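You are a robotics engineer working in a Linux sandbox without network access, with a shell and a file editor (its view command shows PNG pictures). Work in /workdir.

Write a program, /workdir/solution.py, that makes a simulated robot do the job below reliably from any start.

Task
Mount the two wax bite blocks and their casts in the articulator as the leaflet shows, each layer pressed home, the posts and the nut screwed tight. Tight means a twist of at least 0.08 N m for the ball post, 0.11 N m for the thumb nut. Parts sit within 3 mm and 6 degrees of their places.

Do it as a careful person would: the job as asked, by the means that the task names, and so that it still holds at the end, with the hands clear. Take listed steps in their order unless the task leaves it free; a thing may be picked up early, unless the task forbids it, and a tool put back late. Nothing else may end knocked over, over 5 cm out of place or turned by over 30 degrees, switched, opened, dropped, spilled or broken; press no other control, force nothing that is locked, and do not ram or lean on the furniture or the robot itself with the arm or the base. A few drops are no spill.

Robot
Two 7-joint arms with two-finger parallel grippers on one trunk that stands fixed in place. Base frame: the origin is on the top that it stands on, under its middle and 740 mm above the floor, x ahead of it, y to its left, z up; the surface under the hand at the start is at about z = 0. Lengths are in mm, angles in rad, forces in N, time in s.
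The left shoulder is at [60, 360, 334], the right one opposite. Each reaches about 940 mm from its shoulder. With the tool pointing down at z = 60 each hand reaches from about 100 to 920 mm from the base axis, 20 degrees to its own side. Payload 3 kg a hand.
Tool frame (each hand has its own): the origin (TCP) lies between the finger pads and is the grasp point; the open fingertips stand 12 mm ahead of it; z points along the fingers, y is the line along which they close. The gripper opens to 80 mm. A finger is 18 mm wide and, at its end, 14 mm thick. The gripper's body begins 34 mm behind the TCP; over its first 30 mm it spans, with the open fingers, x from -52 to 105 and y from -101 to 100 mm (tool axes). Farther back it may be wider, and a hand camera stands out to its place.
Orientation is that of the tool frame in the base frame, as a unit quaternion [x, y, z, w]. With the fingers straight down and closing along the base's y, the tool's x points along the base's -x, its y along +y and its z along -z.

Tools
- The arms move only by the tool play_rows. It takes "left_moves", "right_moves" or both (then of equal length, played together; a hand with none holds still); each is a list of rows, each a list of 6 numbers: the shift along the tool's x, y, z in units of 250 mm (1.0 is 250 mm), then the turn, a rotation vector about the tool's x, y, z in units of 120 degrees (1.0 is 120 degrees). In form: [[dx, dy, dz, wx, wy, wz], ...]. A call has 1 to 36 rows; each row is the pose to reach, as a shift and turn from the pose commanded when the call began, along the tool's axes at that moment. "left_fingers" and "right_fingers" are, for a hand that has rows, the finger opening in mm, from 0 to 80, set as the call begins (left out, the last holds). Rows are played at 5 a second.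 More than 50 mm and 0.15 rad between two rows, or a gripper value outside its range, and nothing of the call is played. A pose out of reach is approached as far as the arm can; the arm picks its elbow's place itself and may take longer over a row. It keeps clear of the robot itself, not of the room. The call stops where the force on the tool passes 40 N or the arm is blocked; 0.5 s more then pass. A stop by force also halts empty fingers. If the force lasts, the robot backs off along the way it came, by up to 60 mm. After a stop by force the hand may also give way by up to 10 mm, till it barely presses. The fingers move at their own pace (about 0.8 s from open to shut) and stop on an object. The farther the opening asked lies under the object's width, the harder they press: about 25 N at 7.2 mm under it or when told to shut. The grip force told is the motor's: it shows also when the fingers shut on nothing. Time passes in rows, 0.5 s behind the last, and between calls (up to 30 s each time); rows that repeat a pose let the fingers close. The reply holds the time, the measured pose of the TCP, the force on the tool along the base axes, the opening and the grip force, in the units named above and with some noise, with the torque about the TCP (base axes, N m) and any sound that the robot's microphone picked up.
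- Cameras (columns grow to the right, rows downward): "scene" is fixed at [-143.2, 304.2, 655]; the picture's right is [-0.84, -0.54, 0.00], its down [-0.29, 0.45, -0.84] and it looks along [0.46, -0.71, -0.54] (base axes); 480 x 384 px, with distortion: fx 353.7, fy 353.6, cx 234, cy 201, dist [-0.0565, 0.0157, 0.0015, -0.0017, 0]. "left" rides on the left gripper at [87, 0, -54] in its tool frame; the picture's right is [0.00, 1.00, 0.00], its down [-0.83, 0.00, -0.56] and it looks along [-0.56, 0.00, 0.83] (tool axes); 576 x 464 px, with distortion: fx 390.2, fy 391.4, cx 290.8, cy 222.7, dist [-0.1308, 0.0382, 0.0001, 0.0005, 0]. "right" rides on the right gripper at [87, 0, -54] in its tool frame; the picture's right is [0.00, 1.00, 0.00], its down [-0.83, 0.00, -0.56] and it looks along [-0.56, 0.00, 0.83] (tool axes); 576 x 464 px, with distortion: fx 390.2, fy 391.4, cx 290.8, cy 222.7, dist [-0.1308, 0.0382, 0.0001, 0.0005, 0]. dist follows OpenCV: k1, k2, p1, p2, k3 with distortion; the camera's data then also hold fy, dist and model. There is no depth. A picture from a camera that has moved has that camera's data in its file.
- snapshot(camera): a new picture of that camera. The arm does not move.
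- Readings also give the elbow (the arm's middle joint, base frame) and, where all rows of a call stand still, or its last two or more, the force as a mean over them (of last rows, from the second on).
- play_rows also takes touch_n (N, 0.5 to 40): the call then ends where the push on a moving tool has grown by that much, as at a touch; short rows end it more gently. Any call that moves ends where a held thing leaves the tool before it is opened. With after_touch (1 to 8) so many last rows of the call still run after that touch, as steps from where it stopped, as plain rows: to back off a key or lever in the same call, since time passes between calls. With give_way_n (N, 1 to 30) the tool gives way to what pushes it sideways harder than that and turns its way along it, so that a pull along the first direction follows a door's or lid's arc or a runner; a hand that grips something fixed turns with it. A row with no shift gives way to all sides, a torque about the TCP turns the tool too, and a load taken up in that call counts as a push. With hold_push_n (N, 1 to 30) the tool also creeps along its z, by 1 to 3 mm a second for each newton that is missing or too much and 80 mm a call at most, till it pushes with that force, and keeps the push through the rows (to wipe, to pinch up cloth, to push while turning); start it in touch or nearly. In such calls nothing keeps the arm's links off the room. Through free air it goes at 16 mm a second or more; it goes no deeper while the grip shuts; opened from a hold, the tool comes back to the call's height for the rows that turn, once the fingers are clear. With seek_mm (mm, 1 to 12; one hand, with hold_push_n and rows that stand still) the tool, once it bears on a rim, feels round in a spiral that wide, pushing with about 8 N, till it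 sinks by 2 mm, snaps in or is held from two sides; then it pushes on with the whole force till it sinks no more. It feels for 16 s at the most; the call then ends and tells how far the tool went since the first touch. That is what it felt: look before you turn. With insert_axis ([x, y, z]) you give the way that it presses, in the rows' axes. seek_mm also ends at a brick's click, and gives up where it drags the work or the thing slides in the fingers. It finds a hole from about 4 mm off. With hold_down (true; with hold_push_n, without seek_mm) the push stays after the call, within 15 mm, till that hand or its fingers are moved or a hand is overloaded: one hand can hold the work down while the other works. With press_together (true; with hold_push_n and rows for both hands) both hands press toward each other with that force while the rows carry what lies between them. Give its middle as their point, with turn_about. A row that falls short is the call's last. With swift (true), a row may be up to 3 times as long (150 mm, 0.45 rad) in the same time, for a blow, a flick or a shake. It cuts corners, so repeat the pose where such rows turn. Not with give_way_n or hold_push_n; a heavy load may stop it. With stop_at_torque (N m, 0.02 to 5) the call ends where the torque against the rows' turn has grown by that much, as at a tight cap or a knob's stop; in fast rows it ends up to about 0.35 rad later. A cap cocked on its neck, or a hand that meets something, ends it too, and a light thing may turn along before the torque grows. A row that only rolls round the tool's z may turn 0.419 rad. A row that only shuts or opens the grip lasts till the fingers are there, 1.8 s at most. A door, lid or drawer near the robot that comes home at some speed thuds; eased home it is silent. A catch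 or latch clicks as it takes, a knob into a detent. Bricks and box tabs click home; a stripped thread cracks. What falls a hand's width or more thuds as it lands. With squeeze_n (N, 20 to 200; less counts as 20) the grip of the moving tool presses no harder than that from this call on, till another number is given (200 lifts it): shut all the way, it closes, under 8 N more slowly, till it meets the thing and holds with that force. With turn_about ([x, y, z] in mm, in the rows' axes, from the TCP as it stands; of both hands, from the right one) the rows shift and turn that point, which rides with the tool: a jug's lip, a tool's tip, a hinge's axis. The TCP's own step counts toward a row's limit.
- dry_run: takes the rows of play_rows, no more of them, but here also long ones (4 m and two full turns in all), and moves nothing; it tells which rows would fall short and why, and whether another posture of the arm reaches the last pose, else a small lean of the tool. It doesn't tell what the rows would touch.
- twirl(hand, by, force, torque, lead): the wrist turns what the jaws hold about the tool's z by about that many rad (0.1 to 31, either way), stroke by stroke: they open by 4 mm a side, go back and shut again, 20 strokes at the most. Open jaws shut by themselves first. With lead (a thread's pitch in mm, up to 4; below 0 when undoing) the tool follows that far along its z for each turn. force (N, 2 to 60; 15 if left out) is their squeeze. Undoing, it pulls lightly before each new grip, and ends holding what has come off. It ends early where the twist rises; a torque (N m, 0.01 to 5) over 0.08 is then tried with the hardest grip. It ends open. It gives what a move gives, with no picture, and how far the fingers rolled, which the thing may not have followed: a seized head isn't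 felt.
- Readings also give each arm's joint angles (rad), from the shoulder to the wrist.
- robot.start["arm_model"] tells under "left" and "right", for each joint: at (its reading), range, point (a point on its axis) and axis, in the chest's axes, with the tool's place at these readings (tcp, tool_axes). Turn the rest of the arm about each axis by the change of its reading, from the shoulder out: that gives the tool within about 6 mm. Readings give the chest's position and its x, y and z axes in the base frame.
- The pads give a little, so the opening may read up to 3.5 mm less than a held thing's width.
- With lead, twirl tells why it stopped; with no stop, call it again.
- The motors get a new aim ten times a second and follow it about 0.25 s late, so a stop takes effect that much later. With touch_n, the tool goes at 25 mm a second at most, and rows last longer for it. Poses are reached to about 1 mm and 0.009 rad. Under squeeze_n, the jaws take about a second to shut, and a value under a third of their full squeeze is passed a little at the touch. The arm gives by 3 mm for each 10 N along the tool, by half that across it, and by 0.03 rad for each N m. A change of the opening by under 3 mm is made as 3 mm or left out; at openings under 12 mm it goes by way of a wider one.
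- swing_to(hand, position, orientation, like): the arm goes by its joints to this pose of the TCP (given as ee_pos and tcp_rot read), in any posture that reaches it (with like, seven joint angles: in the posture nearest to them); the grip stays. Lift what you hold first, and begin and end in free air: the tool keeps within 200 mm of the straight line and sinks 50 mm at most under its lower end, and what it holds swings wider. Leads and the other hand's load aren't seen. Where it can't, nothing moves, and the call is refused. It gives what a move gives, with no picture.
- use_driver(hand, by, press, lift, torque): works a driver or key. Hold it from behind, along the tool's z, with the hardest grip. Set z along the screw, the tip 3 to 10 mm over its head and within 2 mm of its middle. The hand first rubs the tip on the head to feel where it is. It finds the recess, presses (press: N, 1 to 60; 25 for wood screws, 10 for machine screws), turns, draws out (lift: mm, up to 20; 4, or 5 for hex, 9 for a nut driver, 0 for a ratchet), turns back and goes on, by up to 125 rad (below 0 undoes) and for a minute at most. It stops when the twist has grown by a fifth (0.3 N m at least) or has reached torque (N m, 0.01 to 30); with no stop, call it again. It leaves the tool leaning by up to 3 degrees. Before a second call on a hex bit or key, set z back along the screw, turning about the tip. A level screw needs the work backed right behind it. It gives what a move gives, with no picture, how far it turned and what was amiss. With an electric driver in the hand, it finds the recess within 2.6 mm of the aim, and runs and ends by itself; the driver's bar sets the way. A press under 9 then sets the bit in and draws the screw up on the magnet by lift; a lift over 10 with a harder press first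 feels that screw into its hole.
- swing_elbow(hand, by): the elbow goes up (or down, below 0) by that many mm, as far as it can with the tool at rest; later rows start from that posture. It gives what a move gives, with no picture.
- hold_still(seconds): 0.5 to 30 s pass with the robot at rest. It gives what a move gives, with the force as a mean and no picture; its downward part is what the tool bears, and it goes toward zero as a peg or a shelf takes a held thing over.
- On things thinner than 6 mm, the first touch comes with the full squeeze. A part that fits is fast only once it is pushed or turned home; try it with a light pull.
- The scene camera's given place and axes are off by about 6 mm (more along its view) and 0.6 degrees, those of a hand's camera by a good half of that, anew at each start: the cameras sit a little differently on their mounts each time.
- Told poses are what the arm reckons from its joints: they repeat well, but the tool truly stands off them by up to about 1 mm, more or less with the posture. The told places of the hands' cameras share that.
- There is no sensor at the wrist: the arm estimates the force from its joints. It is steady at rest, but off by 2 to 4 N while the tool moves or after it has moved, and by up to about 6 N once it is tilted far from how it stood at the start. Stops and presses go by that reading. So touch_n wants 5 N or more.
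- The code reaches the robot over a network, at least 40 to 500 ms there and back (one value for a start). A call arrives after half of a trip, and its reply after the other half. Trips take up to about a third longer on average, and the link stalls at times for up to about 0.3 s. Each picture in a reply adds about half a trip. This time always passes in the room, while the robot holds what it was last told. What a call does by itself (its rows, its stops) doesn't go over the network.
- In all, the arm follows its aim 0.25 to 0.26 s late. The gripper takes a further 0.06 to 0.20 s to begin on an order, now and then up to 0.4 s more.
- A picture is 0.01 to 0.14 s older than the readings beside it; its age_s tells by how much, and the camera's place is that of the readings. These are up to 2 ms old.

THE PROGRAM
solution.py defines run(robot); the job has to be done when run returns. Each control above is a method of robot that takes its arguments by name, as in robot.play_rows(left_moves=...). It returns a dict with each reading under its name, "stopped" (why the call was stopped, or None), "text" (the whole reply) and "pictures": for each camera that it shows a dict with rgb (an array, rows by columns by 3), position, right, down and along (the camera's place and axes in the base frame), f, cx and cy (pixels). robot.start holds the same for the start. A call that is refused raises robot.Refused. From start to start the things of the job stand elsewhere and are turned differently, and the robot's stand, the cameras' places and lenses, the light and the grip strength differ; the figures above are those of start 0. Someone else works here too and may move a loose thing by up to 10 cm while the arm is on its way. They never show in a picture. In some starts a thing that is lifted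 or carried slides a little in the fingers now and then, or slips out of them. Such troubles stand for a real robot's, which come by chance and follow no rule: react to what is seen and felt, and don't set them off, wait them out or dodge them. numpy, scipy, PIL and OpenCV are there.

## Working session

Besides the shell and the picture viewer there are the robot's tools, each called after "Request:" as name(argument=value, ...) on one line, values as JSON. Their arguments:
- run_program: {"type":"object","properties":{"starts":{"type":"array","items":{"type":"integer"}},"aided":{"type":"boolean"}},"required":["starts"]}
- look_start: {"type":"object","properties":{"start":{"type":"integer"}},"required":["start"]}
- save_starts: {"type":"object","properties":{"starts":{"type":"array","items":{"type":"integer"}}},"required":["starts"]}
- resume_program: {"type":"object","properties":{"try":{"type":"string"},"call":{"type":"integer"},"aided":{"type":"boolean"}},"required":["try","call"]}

Start 0 reads:
time: 0.0
left_ee_pos: [578.2, -58.8, 296.4]
left_tcp_rot: [-0.001, 1.0, 0.001, 0.0]
left_ft_force: [0.0, 0.0, 0.0]
left_torque: [0.0, 0.0, 0.0]
left_width: 80.0
left_grasp_force: 0.1
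left_joint angles: [0.607, 0.391, 0.086, 1.627, -0.037, 1.126, 0.703]
left_elbow: [217.1, 242.0, 594.9]
right_ee_pos: [69.1, -779.7, 331.7]
right_tcp_rot: [0.0, 1.0, 0.0, 0.0]
right_ft_force: [0.0, 0.0, 0.0]
right_torque: [0.0, 0.0, 0.0]
right_width: 80.0
right_grasp_force: 0.1
right_joint angles: [-1.531, -0.386, -0.019, 2.477, -0.007, 1.052, -1.545]
right_elbow: [57.1, -317.9, 658.1]
chest position: [0.0, 0.0, 334.2]
chest axes: [[1.0, 0.0004, 0.0], [-0.0004, 1.0, 0.0], [0.0, 0.0, 1.0]]
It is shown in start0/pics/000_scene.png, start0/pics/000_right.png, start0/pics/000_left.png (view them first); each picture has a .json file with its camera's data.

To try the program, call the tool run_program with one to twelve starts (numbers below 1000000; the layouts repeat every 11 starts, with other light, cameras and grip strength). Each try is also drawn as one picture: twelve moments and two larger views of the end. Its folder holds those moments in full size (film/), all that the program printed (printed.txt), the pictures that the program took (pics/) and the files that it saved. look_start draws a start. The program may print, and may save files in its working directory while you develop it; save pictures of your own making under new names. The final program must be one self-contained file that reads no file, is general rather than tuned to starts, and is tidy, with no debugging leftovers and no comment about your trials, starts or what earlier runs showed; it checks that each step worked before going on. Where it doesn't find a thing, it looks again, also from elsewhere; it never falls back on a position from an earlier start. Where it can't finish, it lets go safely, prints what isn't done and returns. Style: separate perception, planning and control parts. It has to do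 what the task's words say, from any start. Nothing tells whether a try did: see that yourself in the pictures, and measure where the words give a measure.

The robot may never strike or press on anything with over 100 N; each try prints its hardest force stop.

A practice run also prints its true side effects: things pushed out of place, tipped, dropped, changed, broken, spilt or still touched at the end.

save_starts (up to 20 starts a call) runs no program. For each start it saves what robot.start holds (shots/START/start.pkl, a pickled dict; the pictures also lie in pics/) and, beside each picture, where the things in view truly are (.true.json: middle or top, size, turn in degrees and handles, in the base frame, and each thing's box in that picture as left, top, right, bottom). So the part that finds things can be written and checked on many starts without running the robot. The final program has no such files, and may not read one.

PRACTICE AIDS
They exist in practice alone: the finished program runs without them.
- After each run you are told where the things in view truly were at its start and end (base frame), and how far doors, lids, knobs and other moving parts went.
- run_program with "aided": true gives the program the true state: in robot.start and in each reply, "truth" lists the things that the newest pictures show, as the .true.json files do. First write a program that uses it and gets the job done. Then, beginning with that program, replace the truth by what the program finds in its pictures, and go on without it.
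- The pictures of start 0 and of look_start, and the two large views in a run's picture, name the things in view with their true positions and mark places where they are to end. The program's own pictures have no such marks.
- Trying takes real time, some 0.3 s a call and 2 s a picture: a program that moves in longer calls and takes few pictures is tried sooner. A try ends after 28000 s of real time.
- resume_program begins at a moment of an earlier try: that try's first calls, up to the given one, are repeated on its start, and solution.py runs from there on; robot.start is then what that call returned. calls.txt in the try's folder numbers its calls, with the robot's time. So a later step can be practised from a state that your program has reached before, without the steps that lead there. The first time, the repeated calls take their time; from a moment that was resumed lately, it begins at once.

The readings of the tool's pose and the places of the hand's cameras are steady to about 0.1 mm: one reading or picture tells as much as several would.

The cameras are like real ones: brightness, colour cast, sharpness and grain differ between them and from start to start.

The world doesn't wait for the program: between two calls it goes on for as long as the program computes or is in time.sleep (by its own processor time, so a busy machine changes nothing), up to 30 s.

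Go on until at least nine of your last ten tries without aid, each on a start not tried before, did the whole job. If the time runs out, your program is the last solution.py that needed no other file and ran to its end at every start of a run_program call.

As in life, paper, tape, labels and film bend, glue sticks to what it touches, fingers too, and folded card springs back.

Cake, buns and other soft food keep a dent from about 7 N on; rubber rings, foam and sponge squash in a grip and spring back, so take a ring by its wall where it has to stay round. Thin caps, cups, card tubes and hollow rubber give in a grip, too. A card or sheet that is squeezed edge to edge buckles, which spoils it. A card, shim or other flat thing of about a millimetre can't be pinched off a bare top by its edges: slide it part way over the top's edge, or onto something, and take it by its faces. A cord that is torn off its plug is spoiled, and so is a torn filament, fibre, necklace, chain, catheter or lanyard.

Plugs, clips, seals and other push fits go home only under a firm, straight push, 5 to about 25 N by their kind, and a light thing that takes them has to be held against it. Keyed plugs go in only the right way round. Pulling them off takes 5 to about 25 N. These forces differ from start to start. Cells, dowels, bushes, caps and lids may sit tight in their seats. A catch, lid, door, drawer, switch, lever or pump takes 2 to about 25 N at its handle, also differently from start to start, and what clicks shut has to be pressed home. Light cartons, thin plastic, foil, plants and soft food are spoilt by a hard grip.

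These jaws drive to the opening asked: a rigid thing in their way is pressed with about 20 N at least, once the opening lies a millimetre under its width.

```bash
cd /workdir; ls -laR . | head -50; for f in start0/pics/*.json; do echo $f; cat $f; echo; done; nproc; python3 -V
```

```text
.:
total 16
drwxr-xr-x  4 agent agent 4096 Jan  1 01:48 .
drwxr-xr-x 22 root  root  4096 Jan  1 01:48 ..
drwxr-xr-x  2 agent agent 4096 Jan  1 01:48 pics
drwxr-xr-x  3 agent agent 4096 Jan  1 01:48 start0

./pics:
total 8
drwxr-xr-x 2 agent agent 4096 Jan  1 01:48 .
drwxr-xr-x 4 agent agent 4096 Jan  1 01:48 ..

./start0:
total 12
drwxr-xr-x 3 agent agent 4096 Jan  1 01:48 .
drwxr-xr-x 4 agent agent 4096 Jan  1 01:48 ..
drwxr-xr-x 2 agent agent 4096 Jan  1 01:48 pics

./start0/pics:
total 1048
drwxr-xr-x 2 agent agent   4096 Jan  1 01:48 .
drwxr-xr-x 3 agent agent   4096 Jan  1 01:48 ..
-rw-r--r-- 1 agent agent    268 Jan  1  1970 000_left.json
-rw-r--r-- 1 agent agent 388884 Jan  1  1970 000_left.png
-rw-r--r-- 1 agent agent    271 Jan  1  1970 000_right.json
-rw-r--r-- 1 agent agent 342162 Jan  1  1970 000_right.png
-rw-r--r-- 1 agent agent    275 Jan  1  1970 000_scene.json
-rw-r--r-- 1 agent agent 317679 Jan  1  1970 000_scene.png
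start0/pics/000_left.json
{"position": [492.4, -59.4, 350.3], "right": [-0.002, 1.0, 0.0017], "down": [0.8276, 0.0007, 0.5614], "along": [0.5614, 0.0026, -0.8276], "f": 390.2, "cx": 290.8, "cy": 222.7, "fy": 391.4, "dist": [-0.1308, 0.0382, 0.0001, 0.0005, 0], "model": "radial", "age_s": 0.02}
start0/pics/000_right.json
{"position": [-17.7, -778.8, 386.1], "right": [-0.001, 1.0, 0.0016], "down": [0.8272, -0.0001, 0.5618], "along": [0.5618, 0.0019, -0.8272], "f": 390.2, "cx": 290.8, "cy": 222.7, "fy": 391.4, "dist": [-0.1308, 0.0382, 0.0001, 0.0005, 0], "model": "radial", "age_s": 0.018}
start0/pics/000_scene.json
{"position": [-143.2, 304.2, 655.0], "right": [-0.8391, -0.544, 0.0], "down": [-0.2917, 0.4499, -0.8441], "along": [0.4592, -0.7083, -0.5362], "f": 353.7, "cx": 234.0, "cy": 201.0, "fy": 353.6, "dist": [-0.0565, 0.0157, 0.0015, -0.0017, 0], "model": "radial", "age_s": 0.024}
2
Python 3.13.15
```

View /workdir/start0/pics/000_scene.png

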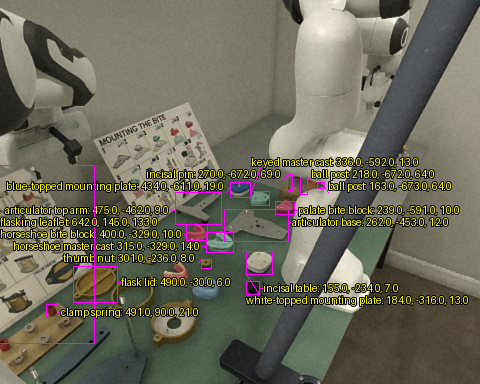

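View /workdir/start0/pics/000_left.png

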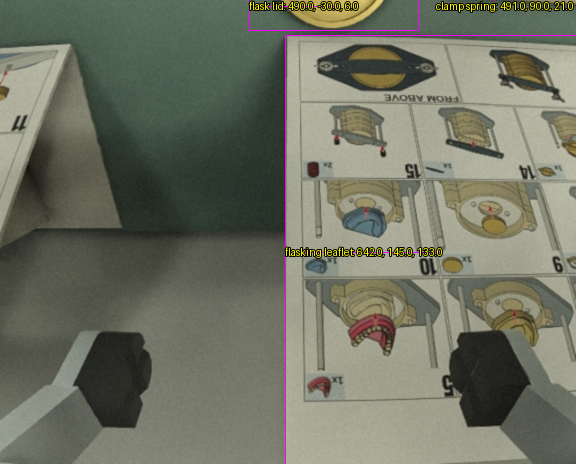

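View /workdir/start0/pics/000_right.png

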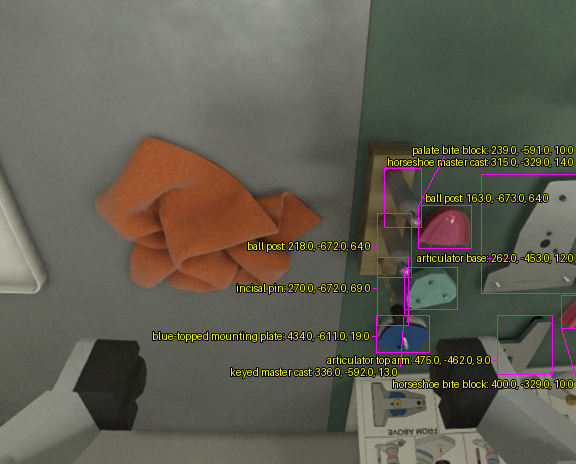

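Request:
save_starts(starts=[0,1,2,3,4,5,6,7,8,9,10])

```text
shots/0: start.pkl, pics/000_scene.true.json, pics/000_right.true.json, pics/000_left.true.json
shots/1: start.pkl, pics/000_scene.true.json, pics/000_right.true.json, pics/000_left.true.json
shots/2: start.pkl, pics/000_scene.true.json, pics/000_right.true.json, pics/000_left.true.json
shots/3: start.pkl, pics/000_scene.true.json, pics/000_right.true.json, pics/000_left.true.json
shots/4: start.pkl, pics/000_scene.true.json, pics/000_right.true.json, pics/000_left.true.json
shots/5: start.pkl, pics/000_scene.true.json, pics/000_right.true.json, pics/000_left.true.json
shots/6: start.pkl, pics/000_scene.true.json, pics/000_right.true.json, pics/000_left.true.json
shots/7: start.pkl, pics/000_scene.true.json, pics/000_right.true.json, pics/000_left.true.json
shots/8: start.pkl, pics/000_scene.true.json, pics/000_right.true.json, pics/000_left.true.json
shots/9: start.pkl, pics/000_scene.true.json, pics/000_right.true.json, pics/000_left.true.json
shots/10: start.pkl, pics/000_scene.true.json, pics/000_right.true.json, pics/000_left.true.json
```

Request:
look_start(start=1)

```text
time: 0.0
left_ee_pos: [480.5, -66.9, 242.6]
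left_tcp_rot: [0.0, 1.0, 0.0, 0.0]
left_ft_force: [0.0, 0.0, 0.0]
left_torque: [0.0, 0.0, 0.0]
left_width: 80.1
left_grasp_force: 0.0
left_joint angles: [0.712, 0.25, 0.086, 1.983, -0.026, 0.909, 0.812]
left_elbow: [174.0, 252.2, 620.0]
right_ee_pos: [442.9, -523.2, 339.1]
right_tcp_rot: [0.001, 1.0, 0.001, 0.0]
right_ft_force: [0.0, 0.0, 0.0]
right_torque: [0.0, 0.0, 0.0]
right_width: 80.1
right_grasp_force: 0.1
right_joint angles: [-0.414, -0.405, 0.009, 2.473, 0.005, 1.073, -0.405]
right_elbow: [16.0, -339.9, 657.0]
chest position: [-0.1, 0.1, 333.9]
chest axes: [[1.0, 0.0004, 0.0], [-0.0004, 1.0, 0.0], [0.0, 0.0, 1.0]]
pictures: runs/002_start1/pics/000_scene.png, runs/002_start1/pics/000_right.png, runs/002_start1/pics/000_left.png
```

```bash
cd /workdir; ls -R shots/0 runs; cat shots/0/pics/000_scene.true.json; python3 -c "
import pickle
d=pickle.load(open('shots/0/start.pkl','rb'))
for k,v in d.items():
    if k=='pictures':
        for c,p in v.items(): print(c,{a:(b if a!='rgb' else b.shape) for a,b in p.items()})
    else: print(k,v)
"
```

```text
runs:
002_start1

runs/002_start1:
pics

runs/002_start1/pics:
000_left.json
000_left.png
000_right.json
000_right.png
000_scene.json
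000_scene.png

shots/0:
pics
start.pkl

shots/0/pics:
000_left.json
000_left.png
000_left.true.json
000_right.json
000_right.png
000_right.true.json
000_scene.json
000_scene.png
000_scene.true.json
{"time_s": 0.0, "things": [{"name": "articulator base", "centre": [262.0, -453.0, 12.0], "size": [132.0, 170.0, 23.0], "yaw": -86.0, "tilt": 0, "foot_top_z": [0.0, 23.0], "box": [224, 209, 288, 241]}, {"name": "articulator top arm", "centre": [475.0, -462.0, 9.0], "size": [124.0, 157.0, 17.0], "yaw": 0.0, "tilt": 0, "foot_top_z": [0.0, 17.0], "box": [175, 192, 221, 224]}, {"name": "incisal pin", "centre": [270.0, -672.0, 69.0], "size": [14.0, 14.0, 127.0], "yaw": -90.0, "tilt": 3, "foot_top_z": [6.0, 133.0], "box": [287, 174, 292, 190]}, {"name": "white-topped mounting plate", "centre": [184.0, -316.0, 13.0], "size": [70.0, 58.0, 25.0], "yaw": -89.0, "tilt": 0, "foot_top_z": [0.0, 25.0], "box": [246, 251, 272, 274]}, {"name": "horseshoe master cast", "centre": [315.0, -329.0, 14.0], "size": [72.0, 70.0, 28.0], "yaw": -90.0, "tilt": 0, "foot_top_z": [0.0, 28.0], "box": [206, 232, 233, 252]}, {"name": "horseshoe bite block", "centre": [400.0, -329.0, 10.0], "size": [65.0, 51.0, 21.0], "yaw": -84.0, "tilt": 0, "foot_top_z": [0.0, 21.0], "box": [186, 224, 207, 240]}, {"name": "palate bite block", "centre": [239.0, -591.0, 10.0], "size": [65.0, 51.0, 21.0], "yaw": -95.0, "tilt": 0, "foot_top_z": [0.0, 21.0], "box": [275, 201, 294, 214]}, {"name": "keyed master cast", "centre": [336.0, -592.0, 13.0], "size": [66.0, 59.0, 26.0], "yaw": -76.0, "tilt": 0, "foot_top_z": [0.0, 26.0], "box": [251, 191, 269, 205]}, {"name": "blue-topped mounting plate", "centre": [434.0, -611.0, 19.0], "size": [70.0, 58.0, 37.0], "yaw": -103.0, "tilt": 0, "foot_top_z": [0.0, 37.0], "box": [230, 182, 250, 197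]}, {"name": "ball post", "centre": [163.0, -673.0, 64.0], "size": [18.0, 18.0, 116.0], "yaw": 90.0, "tilt": 0, "foot_top_z": [6.0, 122.0], "box": [317, 182, 324, 188]}, {"name": "ball post", "centre": [218.0, -672.0, 64.0], "size": [18.0, 18.0, 116.0], "yaw": 90.0, "tilt": 0, "foot_top_z": [6.0, 122.0], "box": [300, 177, 307, 194]}, {"name": "incisal table", "centre": [155.0, -234.0, 7.0], "size": [32.0, 32.0, 13.0], "yaw": 80.0, "tilt": 0, "foot_top_z": [0.0, 13.0], "box": [246, 281, 259, 294]}, {"name": "thumb nut", "centre": [301.0, -236.0, 8.0], "size": [26.0, 26.0, 15.0], "yaw": 99.0, "tilt": 0, "foot_top_z": [0.0, 15.0], "box": [201, 259, 211, 268]}, {"name": "flasking leaflet", "centre": [642.0, 145.0, 133.0], "size": [420.0, 193.0, 265.0], "yaw": -90.0, "tilt": 0, "foot_top_z": [0.0, 265.0], "box": [-23, 165, 94, 343]}, {"name": "flask lid", "centre": [490.0, -30.0, 6.0], "size": [125.0, 96.0, 12.0], "yaw": -90.0, "tilt": 0, "foot_top_z": [0.0, 12.0], "box": [73, 266, 117, 302]}, {"name": "clamp spring", "centre": [491.0, 90.0, 21.0], "size": [17.0, 17.0, 25.0], "yaw": -90.0, "tilt": 0, "foot_top_z": [8.0, 33.0], "box": [46, 304, 57, 317]}]}stopped None
text time: 0.0
left_ee_pos: [578.2, -58.8, 296.4]
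left_tcp_rot: [-0.001, 1.0, 0.001, 0.0]
left_ft_force: [0.0, 0.0, 0.0]
left_torque: [0.0, 0.0, 0.0]
left_width: 80.0
left_grasp_force: 0.1
left_joint angles: [0.607, 0.391, 0.086, 1.627, -0.037, 1.126, 0.703]
left_elbow: [217.1, 242.0, 594.9]
right_ee_pos: [69.1, -779.7, 331.7]
right_tcp_rot: [0.0, 1.0, 0.0, 0.0]
right_ft_force: [0.0, 0.0, 0.0]
right_torque: [0.0, 0.0, 0.0]
right_width: 80.0
right_grasp_force: 0.1
right_joint angles: [-1.531, -0.386, -0.019, 2.477, -0.007, 1.052, -1.545]
right_elbow: [57.1, -317.9, 658.1]
chest position: [0.0, 0.0, 334.2]
chest axes: [[1.0, 0.0004, 0.0], [-0.0004, 1.0, 0.0], [0.0, 0.0, 1.0]]
time 0.0
left_ee_pos [578.2, -58.8, 296.4]
left_tcp_rot [-0.001, 1.0, 0.001, 0.0]
left_ft_force [0.0, 0.0, 0.0]
left_torque [0.0, 0.0, 0.0]
left_width 80.0
left_grasp_force 0.1
left_joint angles [0.607, 0.391, 0.086, 1.627, -0.037, 1.126, 0.703]
left_elbow [217.1, 242.0, 594.9]
right_ee_pos [69.1, -779.7, 331.7]
right_tcp_rot [0.0, 1.0, 0.0, 0.0]
right_ft_force [0.0, 0.0, 0.0]
right_torque [0.0, 0.0, 0.0]
right_width 80.0
right_grasp_force 0.1
right_joint angles [-1.531, -0.386, -0.019, 2.477, -0.007, 1.052, -1.545]
right_elbow [57.1, -317.9, 658.1]
chest position [0.0, 0.0, 334.2]
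chest axes [[1.0, 0.0004, 0.0], [-0.0004, 1.0, 0.0], [0.0, 0.0, 1.0]]
scene {'position': array([-143.2,  304.2,  655. ]), 'right': array([-0.8391, -0.544 ,  0.    ]), 'down': array([-0.2917,  0.4499, -0.8441]), 'along': array([ 0.4592, -0.7083, -0.5362]), 'f': 353.7, 'cx': 234.0, 'cy': 201.0, 'fy': 353.6, 'dist': array([-0.0565,  0.0157,  0.0015, -0.0017,  0.    ]), 'model': 'radial', 'age_s': 0.024, 'rgb': (384, 480, 3)}
right {'position': array([ -17.7, -778.8,  386.1]), 'right': array([-0.001 ,  1.    ,  0.0016]), 'down': array([ 8.272e-01, -1.000e-04,  5.618e-01]), 'along': array([ 0.5618,  0.0019, -0.8272]), 'f': 390.2, 'cx': 290.8, 'cy': 222.7, 'fy': 391.4, 'dist': array([-1.308e-01,  3.820e-02,  1.000e-04,  5.000e-04,  0.000e+00]), 'model': 'radial', 'age_s': 0.018, 'rgb': (464, 576, 3)}
left {'position': array([492.4, -59.4, 350.3]), 'right': array([-0.002 ,  1.    ,  0.0017]), 'down': array([8.276e-01, 7.000e-04, 5.614e-01]), 'along': array([ 0.5614,  0.0026, -0.8276]), 'f': 390.2, 'cx': 290.8, 'cy': 222.7, 'fy': 391.4, 'dist': array([-1.308e-01,  3.820e-02,  1.000e-04,  5.000e-04,  0.000e+00]), 'model': 'radial', 'age_s': 0.02, 'rgb': (464, 576, 3)}
arm_model {'left': {'at': [0.60772, 0.39165, 0.08517, 1.62682, -0.037, 1.12521, 0.70337], 'range': [[-2.86234, 2.86234], [-1.72788, 1.72788], [-2.86234, 2.86234], [0.10472, 3.03687], [-2.86234, 2.86234], [-0.57596, 3.12414], [-3.64774, 2.07694]], 'point': [[60.0, 360.0, 0.0], [60.0, 360.0, 0.0], [159.0, 291.1, 292.1], [217.4, 242.0, 260.7], [511.0, -2.4, 169.4], [511.0, -2.4, 169.4], [578.2, -59.1, 62.4]], 'axis': [[0.0, 0.0, -1.0], [0.571, 0.8209, 0.0], [-0.3133, 0.2179, -0.9243], [0.6335, 0.7731, -0.0324], [-0.6888, 0.5825, 0.4315], [0.646, 0.7633, 0.0009], [-0.0001, -0.001, 1.0]], 'slides': [False, False, False,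 False, False, False, False], 'tcp': [578.2, -59.0, -37.6], 'tool_axes': [[-1.0, -0.0009, -0.0001], [-0.0009, 1.0, 0.001], [0.0001, 0.001, -1.0]]}, 'right': {'at': [-1.53013, -0.38589, -0.01868, 2.47592, -0.00768, 1.05226, -1.54374], 'range': [[-2.86234, 2.86234], [-1.72788, 1.72788], [-2.86234, 2.86234], [0.10472, 3.03687], [-2.86234, 2.86234], [-0.57596, 3.12414], [-3.64774, 2.07694]], 'point': [[60.0, -360.0, 0.0], [60.0, -360.0, 0.0], [55.2, -241.2, 292.8], [56.7, -317.6, 323.8], [66.3, -691.8, 204.9], [66.3, -691.8, 204.9], [68.8, -779.7, 97.8]], 'axis': [[0.0, 0.0, 1.0], [0.9992, 0.0407, 0.0], [-0.0153, 0.376, 0.9265], [0.9997, 0.0234, 0.007], [0.0238, -0.8678, -0.4964], [0.9996, 0.0272, 0.0004], [0.0004, 0.0008, -1.0]], 'slides': [False, False, False, False, False, False, False], 'tcp': [68.8, -779.6, -2.2], 'tool_axes': [[-1.0, -0.0002, -0.0004], [-0.0002, 1.0, 0.0008], [0.0004, 0.0008, -1.0]]}}
```

View /workdir/runs/002_start1/pics/000_scene.png

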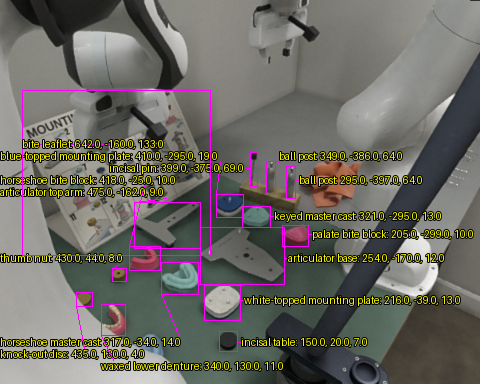

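View /workdir/runs/002_start1/pics/000_right.png

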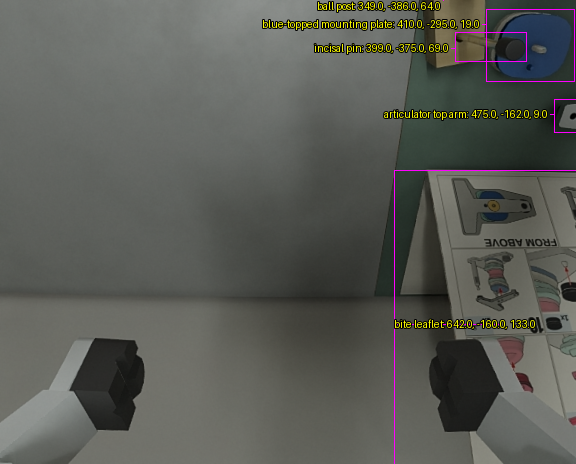

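```bash
cd /workdir; cat > /tmp/a.py <<'E'
import json,pickle,numpy as np
from PIL import Image
for s in range(11):
    d=pickle.load(open(f'shots/{s}/start.pkl','rb'))
    print('==',s,d['left_ee_pos'],d['right_ee_pos'],d['pictures']['scene']['position'],d['pictures']['scene']['along'],d['pictures']['scene']['f'],d['pictures']['right']['f'],d['pictures']['right']['rgb'].shape,d['chest position'])
    seen={}
    for c in ['scene','left','right']:
        for t in json.load(open(f'shots/{s}/pics/000_{c}.true.json'))['things']:
            seen[(t['name'],tuple(t['centre']))]=t
    for k,t in sorted(seen.items()):
        print('  ',t['name'],t['centre'],t['size'],t['yaw'],t['tilt'],{a:b for a,b in t.items() if a not in('name','centre','size','yaw','tilt','box','foot_top_z')})
ims=[pickle.load(open(f'shots/{s}/start.pkl','rb'))['pictures']['scene']['rgb'] for s in range(11)]
ims.append(np.zeros_like(ims[0]))
Image.fromarray(np.vstack([np.hstack(ims[i*4:i*4+4]) for i in range(3)])).save('/tmp/all.png')
E
python3 /tmp/a.py
```

```text
== 0 [578.2, -58.8, 296.4] [69.1, -779.7, 331.7] [-143.2  304.2  655. ] [ 0.4592 -0.7083 -0.5362] 353.7 390.2 (464, 576, 3) [0.0, 0.0, 334.2]
   articulator base [262.0, -453.0, 12.0] [132.0, 170.0, 23.0] -86.0 0 {}
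   articulator top arm [475.0, -462.0, 9.0] [124.0, 157.0, 17.0] 0.0 0 {}
   ball post [163.0, -673.0, 64.0] [18.0, 18.0, 116.0] 90.0 0 {}
   ball post [218.0, -672.0, 64.0] [18.0, 18.0, 116.0] 90.0 0 {}
   blue-topped mounting plate [434.0, -611.0, 19.0] [70.0, 58.0, 37.0] -103.0 0 {}
   clamp spring [491.0, 90.0, 21.0] [17.0, 17.0, 25.0] -90.0 0 {}
   flask lid [490.0, -30.0, 6.0] [125.0, 96.0, 12.0] -90.0 0 {}
   flasking leaflet [642.0, 145.0, 133.0] [420.0, 193.0, 265.0] -90.0 0 {}
   horseshoe bite block [400.0, -329.0, 10.0] [65.0, 51.0, 21.0] -84.0 0 {}
   horseshoe master cast [315.0, -329.0, 14.0] [72.0, 70.0, 28.0] -90.0 0 {}
   incisal pin [270.0, -672.0, 69.0] [14.0, 14.0, 127.0] -90.0 3 {}
   incisal table [155.0, -234.0, 7.0] [32.0, 32.0, 13.0] 80.0 0 {}
   keyed master cast [336.0, -592.0, 13.0] [66.0, 59.0, 26.0] -76.0 0 {}
   palate bite block [239.0, -591.0, 10.0] [65.0, 51.0, 21.0] -95.0 0 {}
   thumb nut [301.0, -236.0, 8.0] [26.0, 26.0, 15.0] 99.0 0 {}
   white-topped mounting plate [184.0, -316.0, 13.0] [70.0, 58.0, 25.0] -89.0 0 {}
== 1 [480.5, -66.9, 242.6] [442.9, -523.2, 339.1] [-139.9  358.7  630. ] [ 0.5169 -0.6287 -0.581 ] 406.0 390.2 (464, 576, 3) [-0.1, 0.1, 333.9]
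   articulator base [254.0, -170.0, 12.0] [132.0, 170.0, 23.0] -93.0 0 {}
   articulator top arm [475.0, -162.0, 9.0] [124.0, 157.0, 17.0] 0.0 0 {}
   ball post [295.0, -397.0, 64.0] [18.0, 18.0, 116.0] 102.0 0 {}
   ball post [349.0, -386.0, 64.0] [18.0, 18.0, 116.0] 102.0 0 {}
   bite leaflet [642.0, -160.0, 133.0] [420.0, 193.0, 265.0] -90.0 0 {}
   blue-topped mounting plate [410.0, -295.0, 19.0] [70.0, 58.0, 37.0] -89.0 0 {}
   horseshoe bite block [418.0, -25.0, 10.0] [65.0, 51.0, 21.0] -84.0 0 {}
   horseshoe master cast [317.0, -34.0, 14.0] [72.0, 70.0, 28.0] -95.0 0 {}
   incisal pin [399.0, -375.0, 69.0] [14.0, 14.0, 127.0] -78.0 3 {}
   incisal table [150.0, 20.0, 7.0] [32.0, 32.0, 13.0] 93.0 0 {}
   keyed master cast [321.0, -295.0, 13.0] [66.0, 59.0, 26.0] -88.0 0 {}
   knock-out disc [435.0, 130.0, 4.0] [32.0, 32.0, 8.0] -90.0 0 {}
   palate bite block [205.0, -299.0, 10.0] [65.0, 51.0, 21.0] -110.0 0 {}
   thumb nut [430.0, 44.0, 8.0] [26.0, 26.0, 15.0] 108.0 0 {}
   waxed lower denture [340.0, 130.0, 11.0] [65.0, 54.0, 21.0] -84.0 0 {}
   white-topped mounting plate [216.0, -39.0, 13.0] [70.0, 58.0, 25.0] -92.0 0 {}
== 2 [577.1, -68.3, 321.6] [402.8, -537.6, 253.4] [-81.1 314.1 741.4] [ 0.3743 -0.6079 -0.7003] 457.7 390.2 (464, 576, 3) [-0.1, -0.1, 333.9]
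   articulator base [259.0, -172.0, 12.0] [132.0, 170.0, 23.0] -89.0 0 {}
   articulator top arm [475.0, -162.0, 9.0] [124.0, 157.0, 17.0] 0.0 0 {}
   ball post [252.0, -393.0, 64.0] [18.0, 18.0, 116.0] 95.0 0 {}
   ball post [307.0, -387.0, 64.0] [18.0, 18.0, 116.0] 95.0 0 {}
   bite leaflet [648.0, -182.0, 133.0] [420.0, 193.0, 265.0] -89.0 0 {}
   blue-topped mounting plate [469.0, -296.0, 19.0] [70.0, 58.0, 37.0] -90.0 0 {}
   horseshoe bite block [450.0, -10.0, 10.0] [65.0, 51.0, 21.0] -72.0 0 {}
   horseshoe master cast [329.0, -13.0, 14.0] [72.0, 70.0, 28.0] -83.0 0 {}
   incisal pin [359.0, -383.0, 69.0] [14.0, 14.0, 127.0] -85.0 3 {}
   incisal table [250.0, 11.0, 7.0] [32.0, 32.0, 13.0] 70.0 0 {}
   keyed master cast [315.0, -300.0, 13.0] [66.0, 59.0, 26.0] -74.0 0 {}Traceback (most recent call last):
  File "/tmp/a.py", line 11, in <module>
    print('  ',t['name'],t['centre'],t['size'],t['yaw'],t['tilt'],{a:b for a,b in t.items() if a not in('name','centre','size','yaw','tilt','box','foot_top_z')})
                                     ~^^^^^^^^
KeyError: 'size'
```

View /tmp/all.png

```text
The path /tmp/all.png does not exist. Please provide a valid path.
```

```bash
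cd /workdir; sed -i "s/t\['size'\],t\['yaw'\],t\['tilt'\]/t.get('size'),t.get('yaw'),t.get('tilt')/" /tmp/a.py; python3 /tmp/a.py | tail -n +35
```

```text
== 2 [577.1, -68.3, 321.6] [402.8, -537.6, 253.4] [-81.1 314.1 741.4] [ 0.3743 -0.6079 -0.7003] 457.7 390.2 (464, 576, 3) [-0.1, -0.1, 333.9]
   articulator base [259.0, -172.0, 12.0] [132.0, 170.0, 23.0] -89.0 0 {}
   articulator top arm [475.0, -162.0, 9.0] [124.0, 157.0, 17.0] 0.0 0 {}
   ball post [252.0, -393.0, 64.0] [18.0, 18.0, 116.0] 95.0 0 {}
   ball post [307.0, -387.0, 64.0] [18.0, 18.0, 116.0] 95.0 0 {}
   bite leaflet [648.0, -182.0, 133.0] [420.0, 193.0, 265.0] -89.0 0 {}
   blue-topped mounting plate [469.0, -296.0, 19.0] [70.0, 58.0, 37.0] -90.0 0 {}
   horseshoe bite block [450.0, -10.0, 10.0] [65.0, 51.0, 21.0] -72.0 0 {}
   horseshoe master cast [329.0, -13.0, 14.0] [72.0, 70.0, 28.0] -83.0 0 {}
   incisal pin [359.0, -383.0, 69.0] [14.0, 14.0, 127.0] -85.0 3 {}
   incisal table [250.0, 11.0, 7.0] [32.0, 32.0, 13.0] 70.0 0 {}
   keyed master cast [315.0, -300.0, 13.0] [66.0, 59.0, 26.0] -74.0 0 {}
   orange towel [251.0, -583.0, 18.0] None None None {'corners': [[130.0, -623.0, 10.0], [321.0, -685.0, 12.0], [321.0, -507.0, 12.0], [235.0, -440.0, 3.0]], 'top_z': 61.0, 'own_corners': [[272.0, -569.0, 3.0], [321.0, -685.0, 12.0], [185.0, -613.0, 6.0], [235.0, -440.0, 3.0]], 'lies_open': 0.34}
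   palate bite block [179.0, -301.0, 10.0] [65.0, 51.0, 21.0] -105.0 0 {}
   post holder [307.0, -387.0, 17.0] [44.0, 156.0, 34.0] -85.0 0 {}
   thumb nut [364.0, 63.0, 8.0] [26.0, 26.0, 15.0] 88.0 0 {}
   white-topped mounting plate [151.0, -41.0, 13.0] [70.0, 58.0, 25.0] -83.0 0 {}
== 3 [590.6, -78.7, 333.7] [385.6, -397.2, 260.1] [-64.  227.8 839.2] [ 0.3571 -0.4625 -0.8115] 441.4 390.2 (464, 576, 3) [-0.0, -0.1, 334.1]
   articulator base [302.0, -163.0, 12.0] [132.0, 170.0, 23.0] -96.0 0 {}
   articulator top arm [475.0, -162.0, 9.0] [124.0, 157.0, 17.0] 0.0 0 {}
   ball post [241.0, -399.0, 64.0] [18.0, 18.0, 116.0] 99.0 0 {}
   ball post [295.0, -390.0, 64.0] [18.0, 18.0, 116.0] 99.0 0 {}
   bite leaflet [642.0, -160.0, 133.0] [420.0, 193.0, 265.0] -90.0 0 {}
   blue-topped mounting plate [477.0, -305.0, 19.0] [70.0, 58.0, 37.0] -71.0 0 {}
   horseshoe bite block [461.0, -2.0, 10.0] [65.0, 51.0, 21.0] -78.0 0 {}
   horseshoe master cast [320.0, -16.0, 14.0] [72.0, 70.0, 28.0] -98.0 0 {}
   incisal pin [346.0, -383.0, 69.0] [14.0, 14.0, 127.0] -81.0 3 {}
   incisal table [138.0, 9.0, 7.0] [32.0, 32.0, 13.0] 115.0 0 {}
   keyed master cast [343.0, -299.0, 13.0] [66.0, 59.0, 26.0] -88.0 0 {}
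   orange towel [251.0, -583.0, 18.0] None None None {'corners': [[130.0, -623.0, 10.0], [321.0, -685.0, 12.0], [321.0, -507.0, 12.0], [235.0, -440.0, 3.0]], 'top_z': 61.0, 'own_corners': [[272.0, -569.0, 3.0], [321.0, -685.0, 12.0], [185.0, -613.0, 6.0], [235.0, -440.0, 3.0]], 'lies_open': 0.34}
   palate bite block [212.0, -298.0, 10.0] [65.0, 51.0, 21.0] -100.0 0 {}
   post holder [295.0, -390.0, 17.0] [44.0, 156.0, 34.0] -81.0 0 {}
   thumb nut [430.0, 64.0, 8.0] [26.0, 26.0, 15.0] 90.0 0 {}
   white-topped mounting plate [158.0, -108.0, 13.0] [70.0, 58.0, 25.0] -81.0 0 {}
== 4 [586.8, -57.9, 310.8] [69.6, -779.7, 328.3] [-1.0000e-01 -1.2966e+03  4.3540e+02] [ 0.2592  0.9161 -0.306 ] 464.9 390.2 (464, 576, 3) [-0.1, 0.0, 333.8]
   articulator base [277.0, -470.0, 12.0] [132.0, 170.0, 23.0] -87.0 0 {}
   articulator top arm [458.0, -461.0, 9.0] [124.0, 157.0, 17.0] 0.0 0 {}
   ball post [179.0, -682.0, 64.0] [18.0, 18.0, 116.0] 83.0 0 {}
   ball post [233.0, -688.0, 64.0] [18.0, 18.0, 116.0] 83.0 0 {}
   blue-topped mounting plate [396.0, -637.0, 19.0] [70.0, 58.0, 37.0] -93.0 0 {}
   clamp spring [491.0, 90.0, 21.0] [17.0, 17.0, 25.0] -90.0 0 {}
   flask lid [490.0, -30.0, 6.0] [125.0, 96.0, 12.0] -90.0 0 {}
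   flasking leaflet [642.0, 145.0, 133.0] [420.0, 193.0, 265.0] -90.0 0 {}
   horseshoe bite block [434.0, -307.0, 10.0] [65.0, 51.0, 21.0] -80.0 0 {}
   horseshoe master cast [324.0, -325.0, 14.0] [72.0, 70.0, 28.0] -96.0 0 {}
   incisal pin [285.0, -694.0, 69.0] [14.0, 14.0, 127.0] -97.0 3 {}
   incisal table [258.0, -246.0, 7.0] [32.0, 32.0, 13.0] 82.0 0 {}
   keyed master cast [312.0, -594.0, 13.0] [66.0, 59.0, 26.0] -80.0 0 {}
   palate bite block [193.0, -594.0, 10.0] [65.0, 51.0, 21.0] -81.0 0 {}
   thumb nut [311.0, -250.0, 8.0] [26.0, 26.0, 15.0] 95.0 0 {}
   white-topped mounting plate [204.0, -323.0, 13.0] [70.0, 58.0, 25.0] -98.0 0 {}
== 5 [593.1, -47.3, 301.3] [378.8, -555.2, 296.6] [-154.6  346.2  654.3] [ 0.4858 -0.6463 -0.5885] 423.0 390.2 (464, 576, 3) [-0.0, 0.1, 334.0]
   articulator base [303.0, -149.0, 12.0] [132.0, 170.0, 23.0] -89.0 0 {}
   articulator top arm [475.0, -162.0, 9.0] [124.0, 157.0, 17.0] 0.0 0 {}
   ball post [265.0, -376.0, 64.0] [18.0, 18.0, 116.0] 88.0 0 {}
   ball post [320.0, -378.0, 64.0] [18.0, 18.0, 116.0] 88.0 0 {}
   bite leaflet [642.0, -160.0, 133.0] [420.0, 193.0, 265.0] -90.0 0 {}
   blue-topped mounting plate [464.0, -320.0, 19.0] [70.0, 58.0, 37.0] -90.0 0 {}
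   horseshoe bite block [475.0, -29.0, 10.0] [65.0, 51.0, 21.0] -77.0 0 {}
   horseshoe master cast [329.0, -21.0, 14.0] [72.0, 70.0, 28.0] -93.0 0 {}
   incisal pin [372.0, -380.0, 69.0] [14.0, 14.0, 127.0] -92.0 3 {}
   incisal table [373.0, 49.0, 7.0] [32.0, 32.0, 13.0] 89.0 0 {}
   keyed master cast [314.0, -291.0, 13.0] [66.0, 59.0, 26.0] -85.0 0 {}
   orange towel [251.0, -583.0, 18.0] None None None {'corners': [[130.0, -623.0, 10.0], [321.0, -685.0, 12.0], [321.0, -507.0, 12.0], [235.0, -440.0, 3.0]], 'top_z': 61.0, 'own_corners': [[272.0, -569.0, 3.0], [321.0, -685.0, 12.0], [185.0, -613.0, 6.0], [235.0, -440.0, 3.0]], 'lies_open': 0.34}
   palate bite block [164.0, -193.0, 10.0] [65.0, 51.0, 21.0] -66.0 0 {}
   post holder [320.0, -378.0, 17.0] [44.0, 156.0, 34.0] -92.0 0 {}
   thumb nut [322.0, 63.0, 8.0] [26.0, 26.0, 15.0] 86.0 0 {}
   white-topped mounting plate [158.0, -69.0, 13.0] [70.0, 58.0, 25.0] -94.0 0 {}
== 6 [609.6, -38.0, 274.0] [463.7, -504.0, 247.1] [-117.6  205.5  827. ] [ 0.4448 -0.4515 -0.7735] 449.1 390.2 (464, 576, 3) [0.2, -0.1, 334.0]
   articulator base [287.0, -165.0, 12.0] [132.0, 170.0, 23.0] -91.0 0 {}
   articulator top arm [475.0, -162.0, 9.0] [124.0, 157.0, 17.0] 0.0 0 {}
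   ball post [373.0, -387.0, 64.0] [18.0, 18.0, 116.0] 85.0 0 {}
   ball post [428.0, -392.0, 64.0] [18.0, 18.0, 116.0] 85.0 0 {}
   bite leaflet [642.0, -160.0, 133.0] [420.0, 193.0, 265.0] -90.0 0 {}
   blue-topped mounting plate [414.0, -305.0, 19.0] [70.0, 58.0, 37.0] -91.0 0 {}
   horseshoe bite block [450.0, 2.0, 10.0] [65.0, 51.0, 21.0] -74.0 0 {}
   horseshoe master cast [328.0, -17.0, 14.0] [72.0, 70.0, 28.0] -96.0 0 {}
   incisal pin [479.0, -397.0, 69.0] [14.0, 14.0, 127.0] -95.0 3 {}
   incisal table [217.0, 56.0, 7.0] [32.0, 32.0, 13.0] 104.0 0 {}
   keyed master cast [334.0, -287.0, 13.0] [66.0, 59.0, 26.0] -82.0 0 {}
   orange towel [251.0, -583.0, 18.0] None None None {'corners': [[130.0, -623.0, 10.0], [321.0, -685.0, 12.0], [321.0, -507.0, 12.0], [235.0, -440.0, 3.0]], 'top_z': 61.0, 'own_corners': [[272.0, -569.0, 3.0], [321.0, -685.0, 12.0], [185.0, -613.0, 6.0], [235.0, -440.0, 3.0]], 'lies_open': 0.34}
   palate bite block [222.0, -287.0, 10.0] [65.0, 51.0, 21.0] -81.0 0 {}
   post holder [428.0, -392.0, 17.0] [44.0, 156.0, 34.0] -95.0 0 {}
   thumb nut [227.0, -4.0, 8.0] [26.0, 26.0, 15.0] 102.0 0 {}
   white-topped mounting plate [144.0, -146.0, 13.0] [70.0, 58.0, 25.0] -76.0 0 {}
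== 7 [578.0, -69.3, 318.3] [445.2, -477.9, 316.6] [ 64.9  76.6 960.8] [ 0.2183 -0.3566 -0.9084] 380.8 390.2 (464, 576, 3) [-0.1, 0.2, 333.9]
   articulator base [272.0, -153.0, 12.0] [132.0, 170.0, 23.0] -88.0 0 {}
   articulator top arm [475.0, -162.0, 9.0] [124.0, 157.0, 17.0] 0.0 0 {}
   ball post [237.0, -375.0, 64.0] [18.0, 18.0, 116.0] 93.0 0 {}
   ball post [292.0, -372.0, 64.0] [18.0, 18.0, 116.0] 93.0 0 {}
   bite leaflet [647.0, -173.0, 133.0] [420.0, 193.0, 265.0] -90.0 0 {}
   blue-topped mounting plate [424.0, -332.0, 19.0] [70.0, 58.0, 37.0] -103.0 0 {}
   horseshoe bite block [417.0, -26.0, 10.0] [65.0, 51.0, 21.0] -107.0 0 {}
   horseshoe master cast [329.0, -7.0, 14.0] [72.0, 70.0, 28.0] -96.0 0 {}
   incisal pin [344.0, -370.0, 69.0] [14.0, 14.0, 127.0] -87.0 3 {}
   incisal table [175.0, 51.0, 7.0] [32.0, 32.0, 13.0] 79.0 0 {}
   keyed master cast [334.0, -283.0, 13.0] [66.0, 59.0, 26.0] -86.0 0 {}
   orange towel [251.0, -583.0, 18.0] None None None {'corners': [[130.0, -623.0, 10.0], [321.0, -685.0, 12.0], [321.0, -507.0, 12.0], [235.0, -440.0, 3.0]], 'top_z': 61.0, 'own_corners': [[272.0, -569.0, 3.0], [321.0, -685.0, 12.0], [185.0, -613.0, 6.0], [235.0, -440.0, 3.0]], 'lies_open': 0.34}
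   palate bite block [127.0, -206.0, 10.0] [65.0, 51.0, 21.0] -66.0 0 {}
   post holder [292.0, -372.0, 17.0] [44.0, 156.0, 34.0] -87.0 0 {}
   thumb nut [418.0, 82.0, 8.0] [26.0, 26.0, 15.0] 111.0 0 {}
   white-topped mounting plate [178.0, -25.0, 13.0] [70.0, 58.0, 25.0] -72.0 0 {}
== 8 [629.4, -16.5, 252.1] [365.9, -480.1, 298.7] [  -52.1 -1037.5   742.4] [ 0.3284  0.6521 -0.6833] 457.5 390.2 (464, 576, 3) [-0.2, 0.1, 334.2]
   articulator base [277.0, -462.0, 12.0] [132.0, 170.0, 23.0] -96.0 0 {}
   articulator top arm [465.0, -457.0, 9.0] [124.0, 157.0, 17.0] 2.0 0 {}
   ball post [301.0, -697.0, 64.0] [18.0, 18.0, 116.0] 102.0 0 {}
   ball post [354.0, -685.0, 64.0] [18.0, 18.0, 116.0] 102.0 0 {}
   blue-topped mounting plate [420.0, -595.0, 19.0] [70.0, 58.0, 37.0] -94.0 0 {}
   clamp spring [491.0, 90.0, 21.0] [17.0, 17.0, 25.0] -90.0 0 {}
   flask lid [490.0, -30.0, 6.0] [125.0, 96.0, 12.0] -90.0 0 {}
   flasking leaflet [642.0, 145.0, 133.0] [420.0, 193.0, 265.0] -90.0 0 {}
   horseshoe bite block [462.0, -306.0, 10.0] [65.0, 51.0, 21.0] -108.0 0 {}
   horseshoe master cast [330.0, -335.0, 14.0] [72.0, 70.0, 28.0] -89.0 0 {}
   incisal pin [405.0, -675.0, 69.0] [14.0, 14.0, 127.0] -78.0 3 {}
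   incisal table [167.0, -223.0, 7.0] [32.0, 32.0, 13.0] 79.0 0 {}
   keyed master cast [324.0, -592.0, 13.0] [66.0, 59.0, 26.0] -90.0 0 {}
   palate bite block [184.0, -604.0, 10.0] [65.0, 51.0, 21.0] -113.0 0 {}
   thumb nut [315.0, -249.0, 8.0] [26.0, 26.0, 15.0] 79.0 0 {}
   white-topped mounting plate [200.0, -319.0, 13.0] [70.0, 58.0, 25.0] -84.0 0 {}
== 9 [511.2, -84.0, 346.6] [454.1, -495.5, 317.2] [-158.5  170.4  869.1] [ 0.4638 -0.4053 -0.7878] 400.6 390.2 (464, 576, 3) [0.0, -0.1, 334.0]
   articulator base [288.0, -158.0, 12.0] [132.0, 170.0, 23.0] -96.0 0 {}
   articulator top arm [461.0, -161.0, 9.0] [124.0, 157.0, 17.0] -1.0 0 {}
   ball post [288.0, -384.0, 64.0] [18.0, 18.0, 116.0] 86.0 0 {}
   ball post [343.0, -388.0, 64.0] [18.0, 18.0, 116.0] 86.0 0 {}
   bite leaflet [646.0, -118.0, 133.0] [420.0, 193.0, 265.0] -90.0 0 {}
   blue-topped mounting plate [455.0, -296.0, 19.0] [70.0, 58.0, 37.0] -99.0 0 {}
   horseshoe bite block [441.0, 6.0, 10.0] [65.0, 51.0, 21.0] -59.0 0 {}
   horseshoe master cast [326.0, -19.0, 14.0] [72.0, 70.0, 28.0] -93.0 0 {}
   incisal pin [394.0, -392.0, 69.0] [14.0, 14.0, 127.0] -94.0 3 {}
   incisal table [242.0, 55.0, 7.0] [32.0, 32.0, 13.0] 76.0 0 {}
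   keyed master cast [333.0, -304.0, 13.0] [66.0, 59.0, 26.0] -98.0 0 {}
   orange towel [251.0, -583.0, 18.0] None None None {'corners': [[130.0, -623.0, 10.0], [321.0, -685.0, 12.0], [321.0, -507.0, 12.0], [235.0, -440.0, 3.0]], 'top_z': 61.0, 'own_corners': [[272.0, -569.0, 3.0], [321.0, -685.0, 12.0], [185.0, -613.0, 6.0], [235.0, -440.0, 3.0]], 'lies_open': 0.34}
   palate bite block [143.0, -226.0, 10.0] [65.0, 51.0, 21.0] -85.0 0 {}
   post holder [343.0, -388.0, 17.0] [44.0, 156.0, 34.0] -94.0 0 {}
   thumb nut [306.0, 60.0, 8.0] [26.0, 26.0, 15.0] 82.0 0 {}
   white-topped mounting plate [165.0, -31.0, 13.0] [70.0, 58.0, 25.0] -88.0 0 {}
== 10 [553.0, -86.9, 242.8] [332.7, -501.2, 287.8] [-99.  231.1 853.4] [ 0.3805 -0.4887 -0.7851] 435.2 390.2 (464, 576, 3) [-0.1, -0.0, 334.0]
   articulator base [285.0, -170.0, 12.0] [132.0, 170.0, 23.0] -95.0 0 {}
   articulator top arm [475.0, -162.0, 9.0] [124.0, 157.0, 17.0] 0.0 0 {}
   ball post [216.0, -376.0, 64.0] [18.0, 18.0, 116.0] 87.0 0 {}
   ball post [270.0, -379.0, 64.0] [18.0, 18.0, 116.0] 87.0 0 {}
   bite leaflet [648.0, -153.0, 133.0] [420.0, 193.0, 265.0] -90.0 0 {}
   blue-topped mounting plate [451.0, -325.0, 19.0] [70.0, 58.0, 37.0] -113.0 0 {}
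   horseshoe bite block [452.0, -3.0, 10.0] [65.0, 51.0, 21.0] -55.0 0 {}
   horseshoe master cast [328.0, -23.0, 14.0] [72.0, 70.0, 28.0] -102.0 0 {}
   incisal pin [322.0, -382.0, 69.0] [14.0, 14.0, 127.0] -93.0 3 {}
   incisal table [249.0, -38.0, 7.0] [32.0, 32.0, 13.0] 57.0 0 {}
   keyed master cast [314.0, -301.0, 13.0] [66.0, 59.0, 26.0] -87.0 0 {}
   orange towel [251.0, -583.0, 18.0] None None None {'corners': [[130.0, -623.0, 10.0], [321.0, -685.0, 12.0], [321.0, -507.0, 12.0], [235.0, -440.0, 3.0]], 'top_z': 61.0, 'own_corners': [[272.0, -569.0, 3.0], [321.0, -685.0, 12.0], [185.0, -613.0, 6.0], [235.0, -440.0, 3.0]], 'lies_open': 0.34}
   palate bite block [121.0, -184.0, 10.0] [65.0, 51.0, 21.0] -102.0 0 {}
   post holder [270.0, -379.0, 17.0] [44.0, 156.0, 34.0] -93.0 0 {}
   thumb nut [327.0, 58.0, 8.0] [26.0, 26.0, 15.0] 81.0 0 {}
   white-topped mounting plate [161.0, -34.0, 13.0] [70.0, 58.0, 25.0] -113.0 0 {}
```

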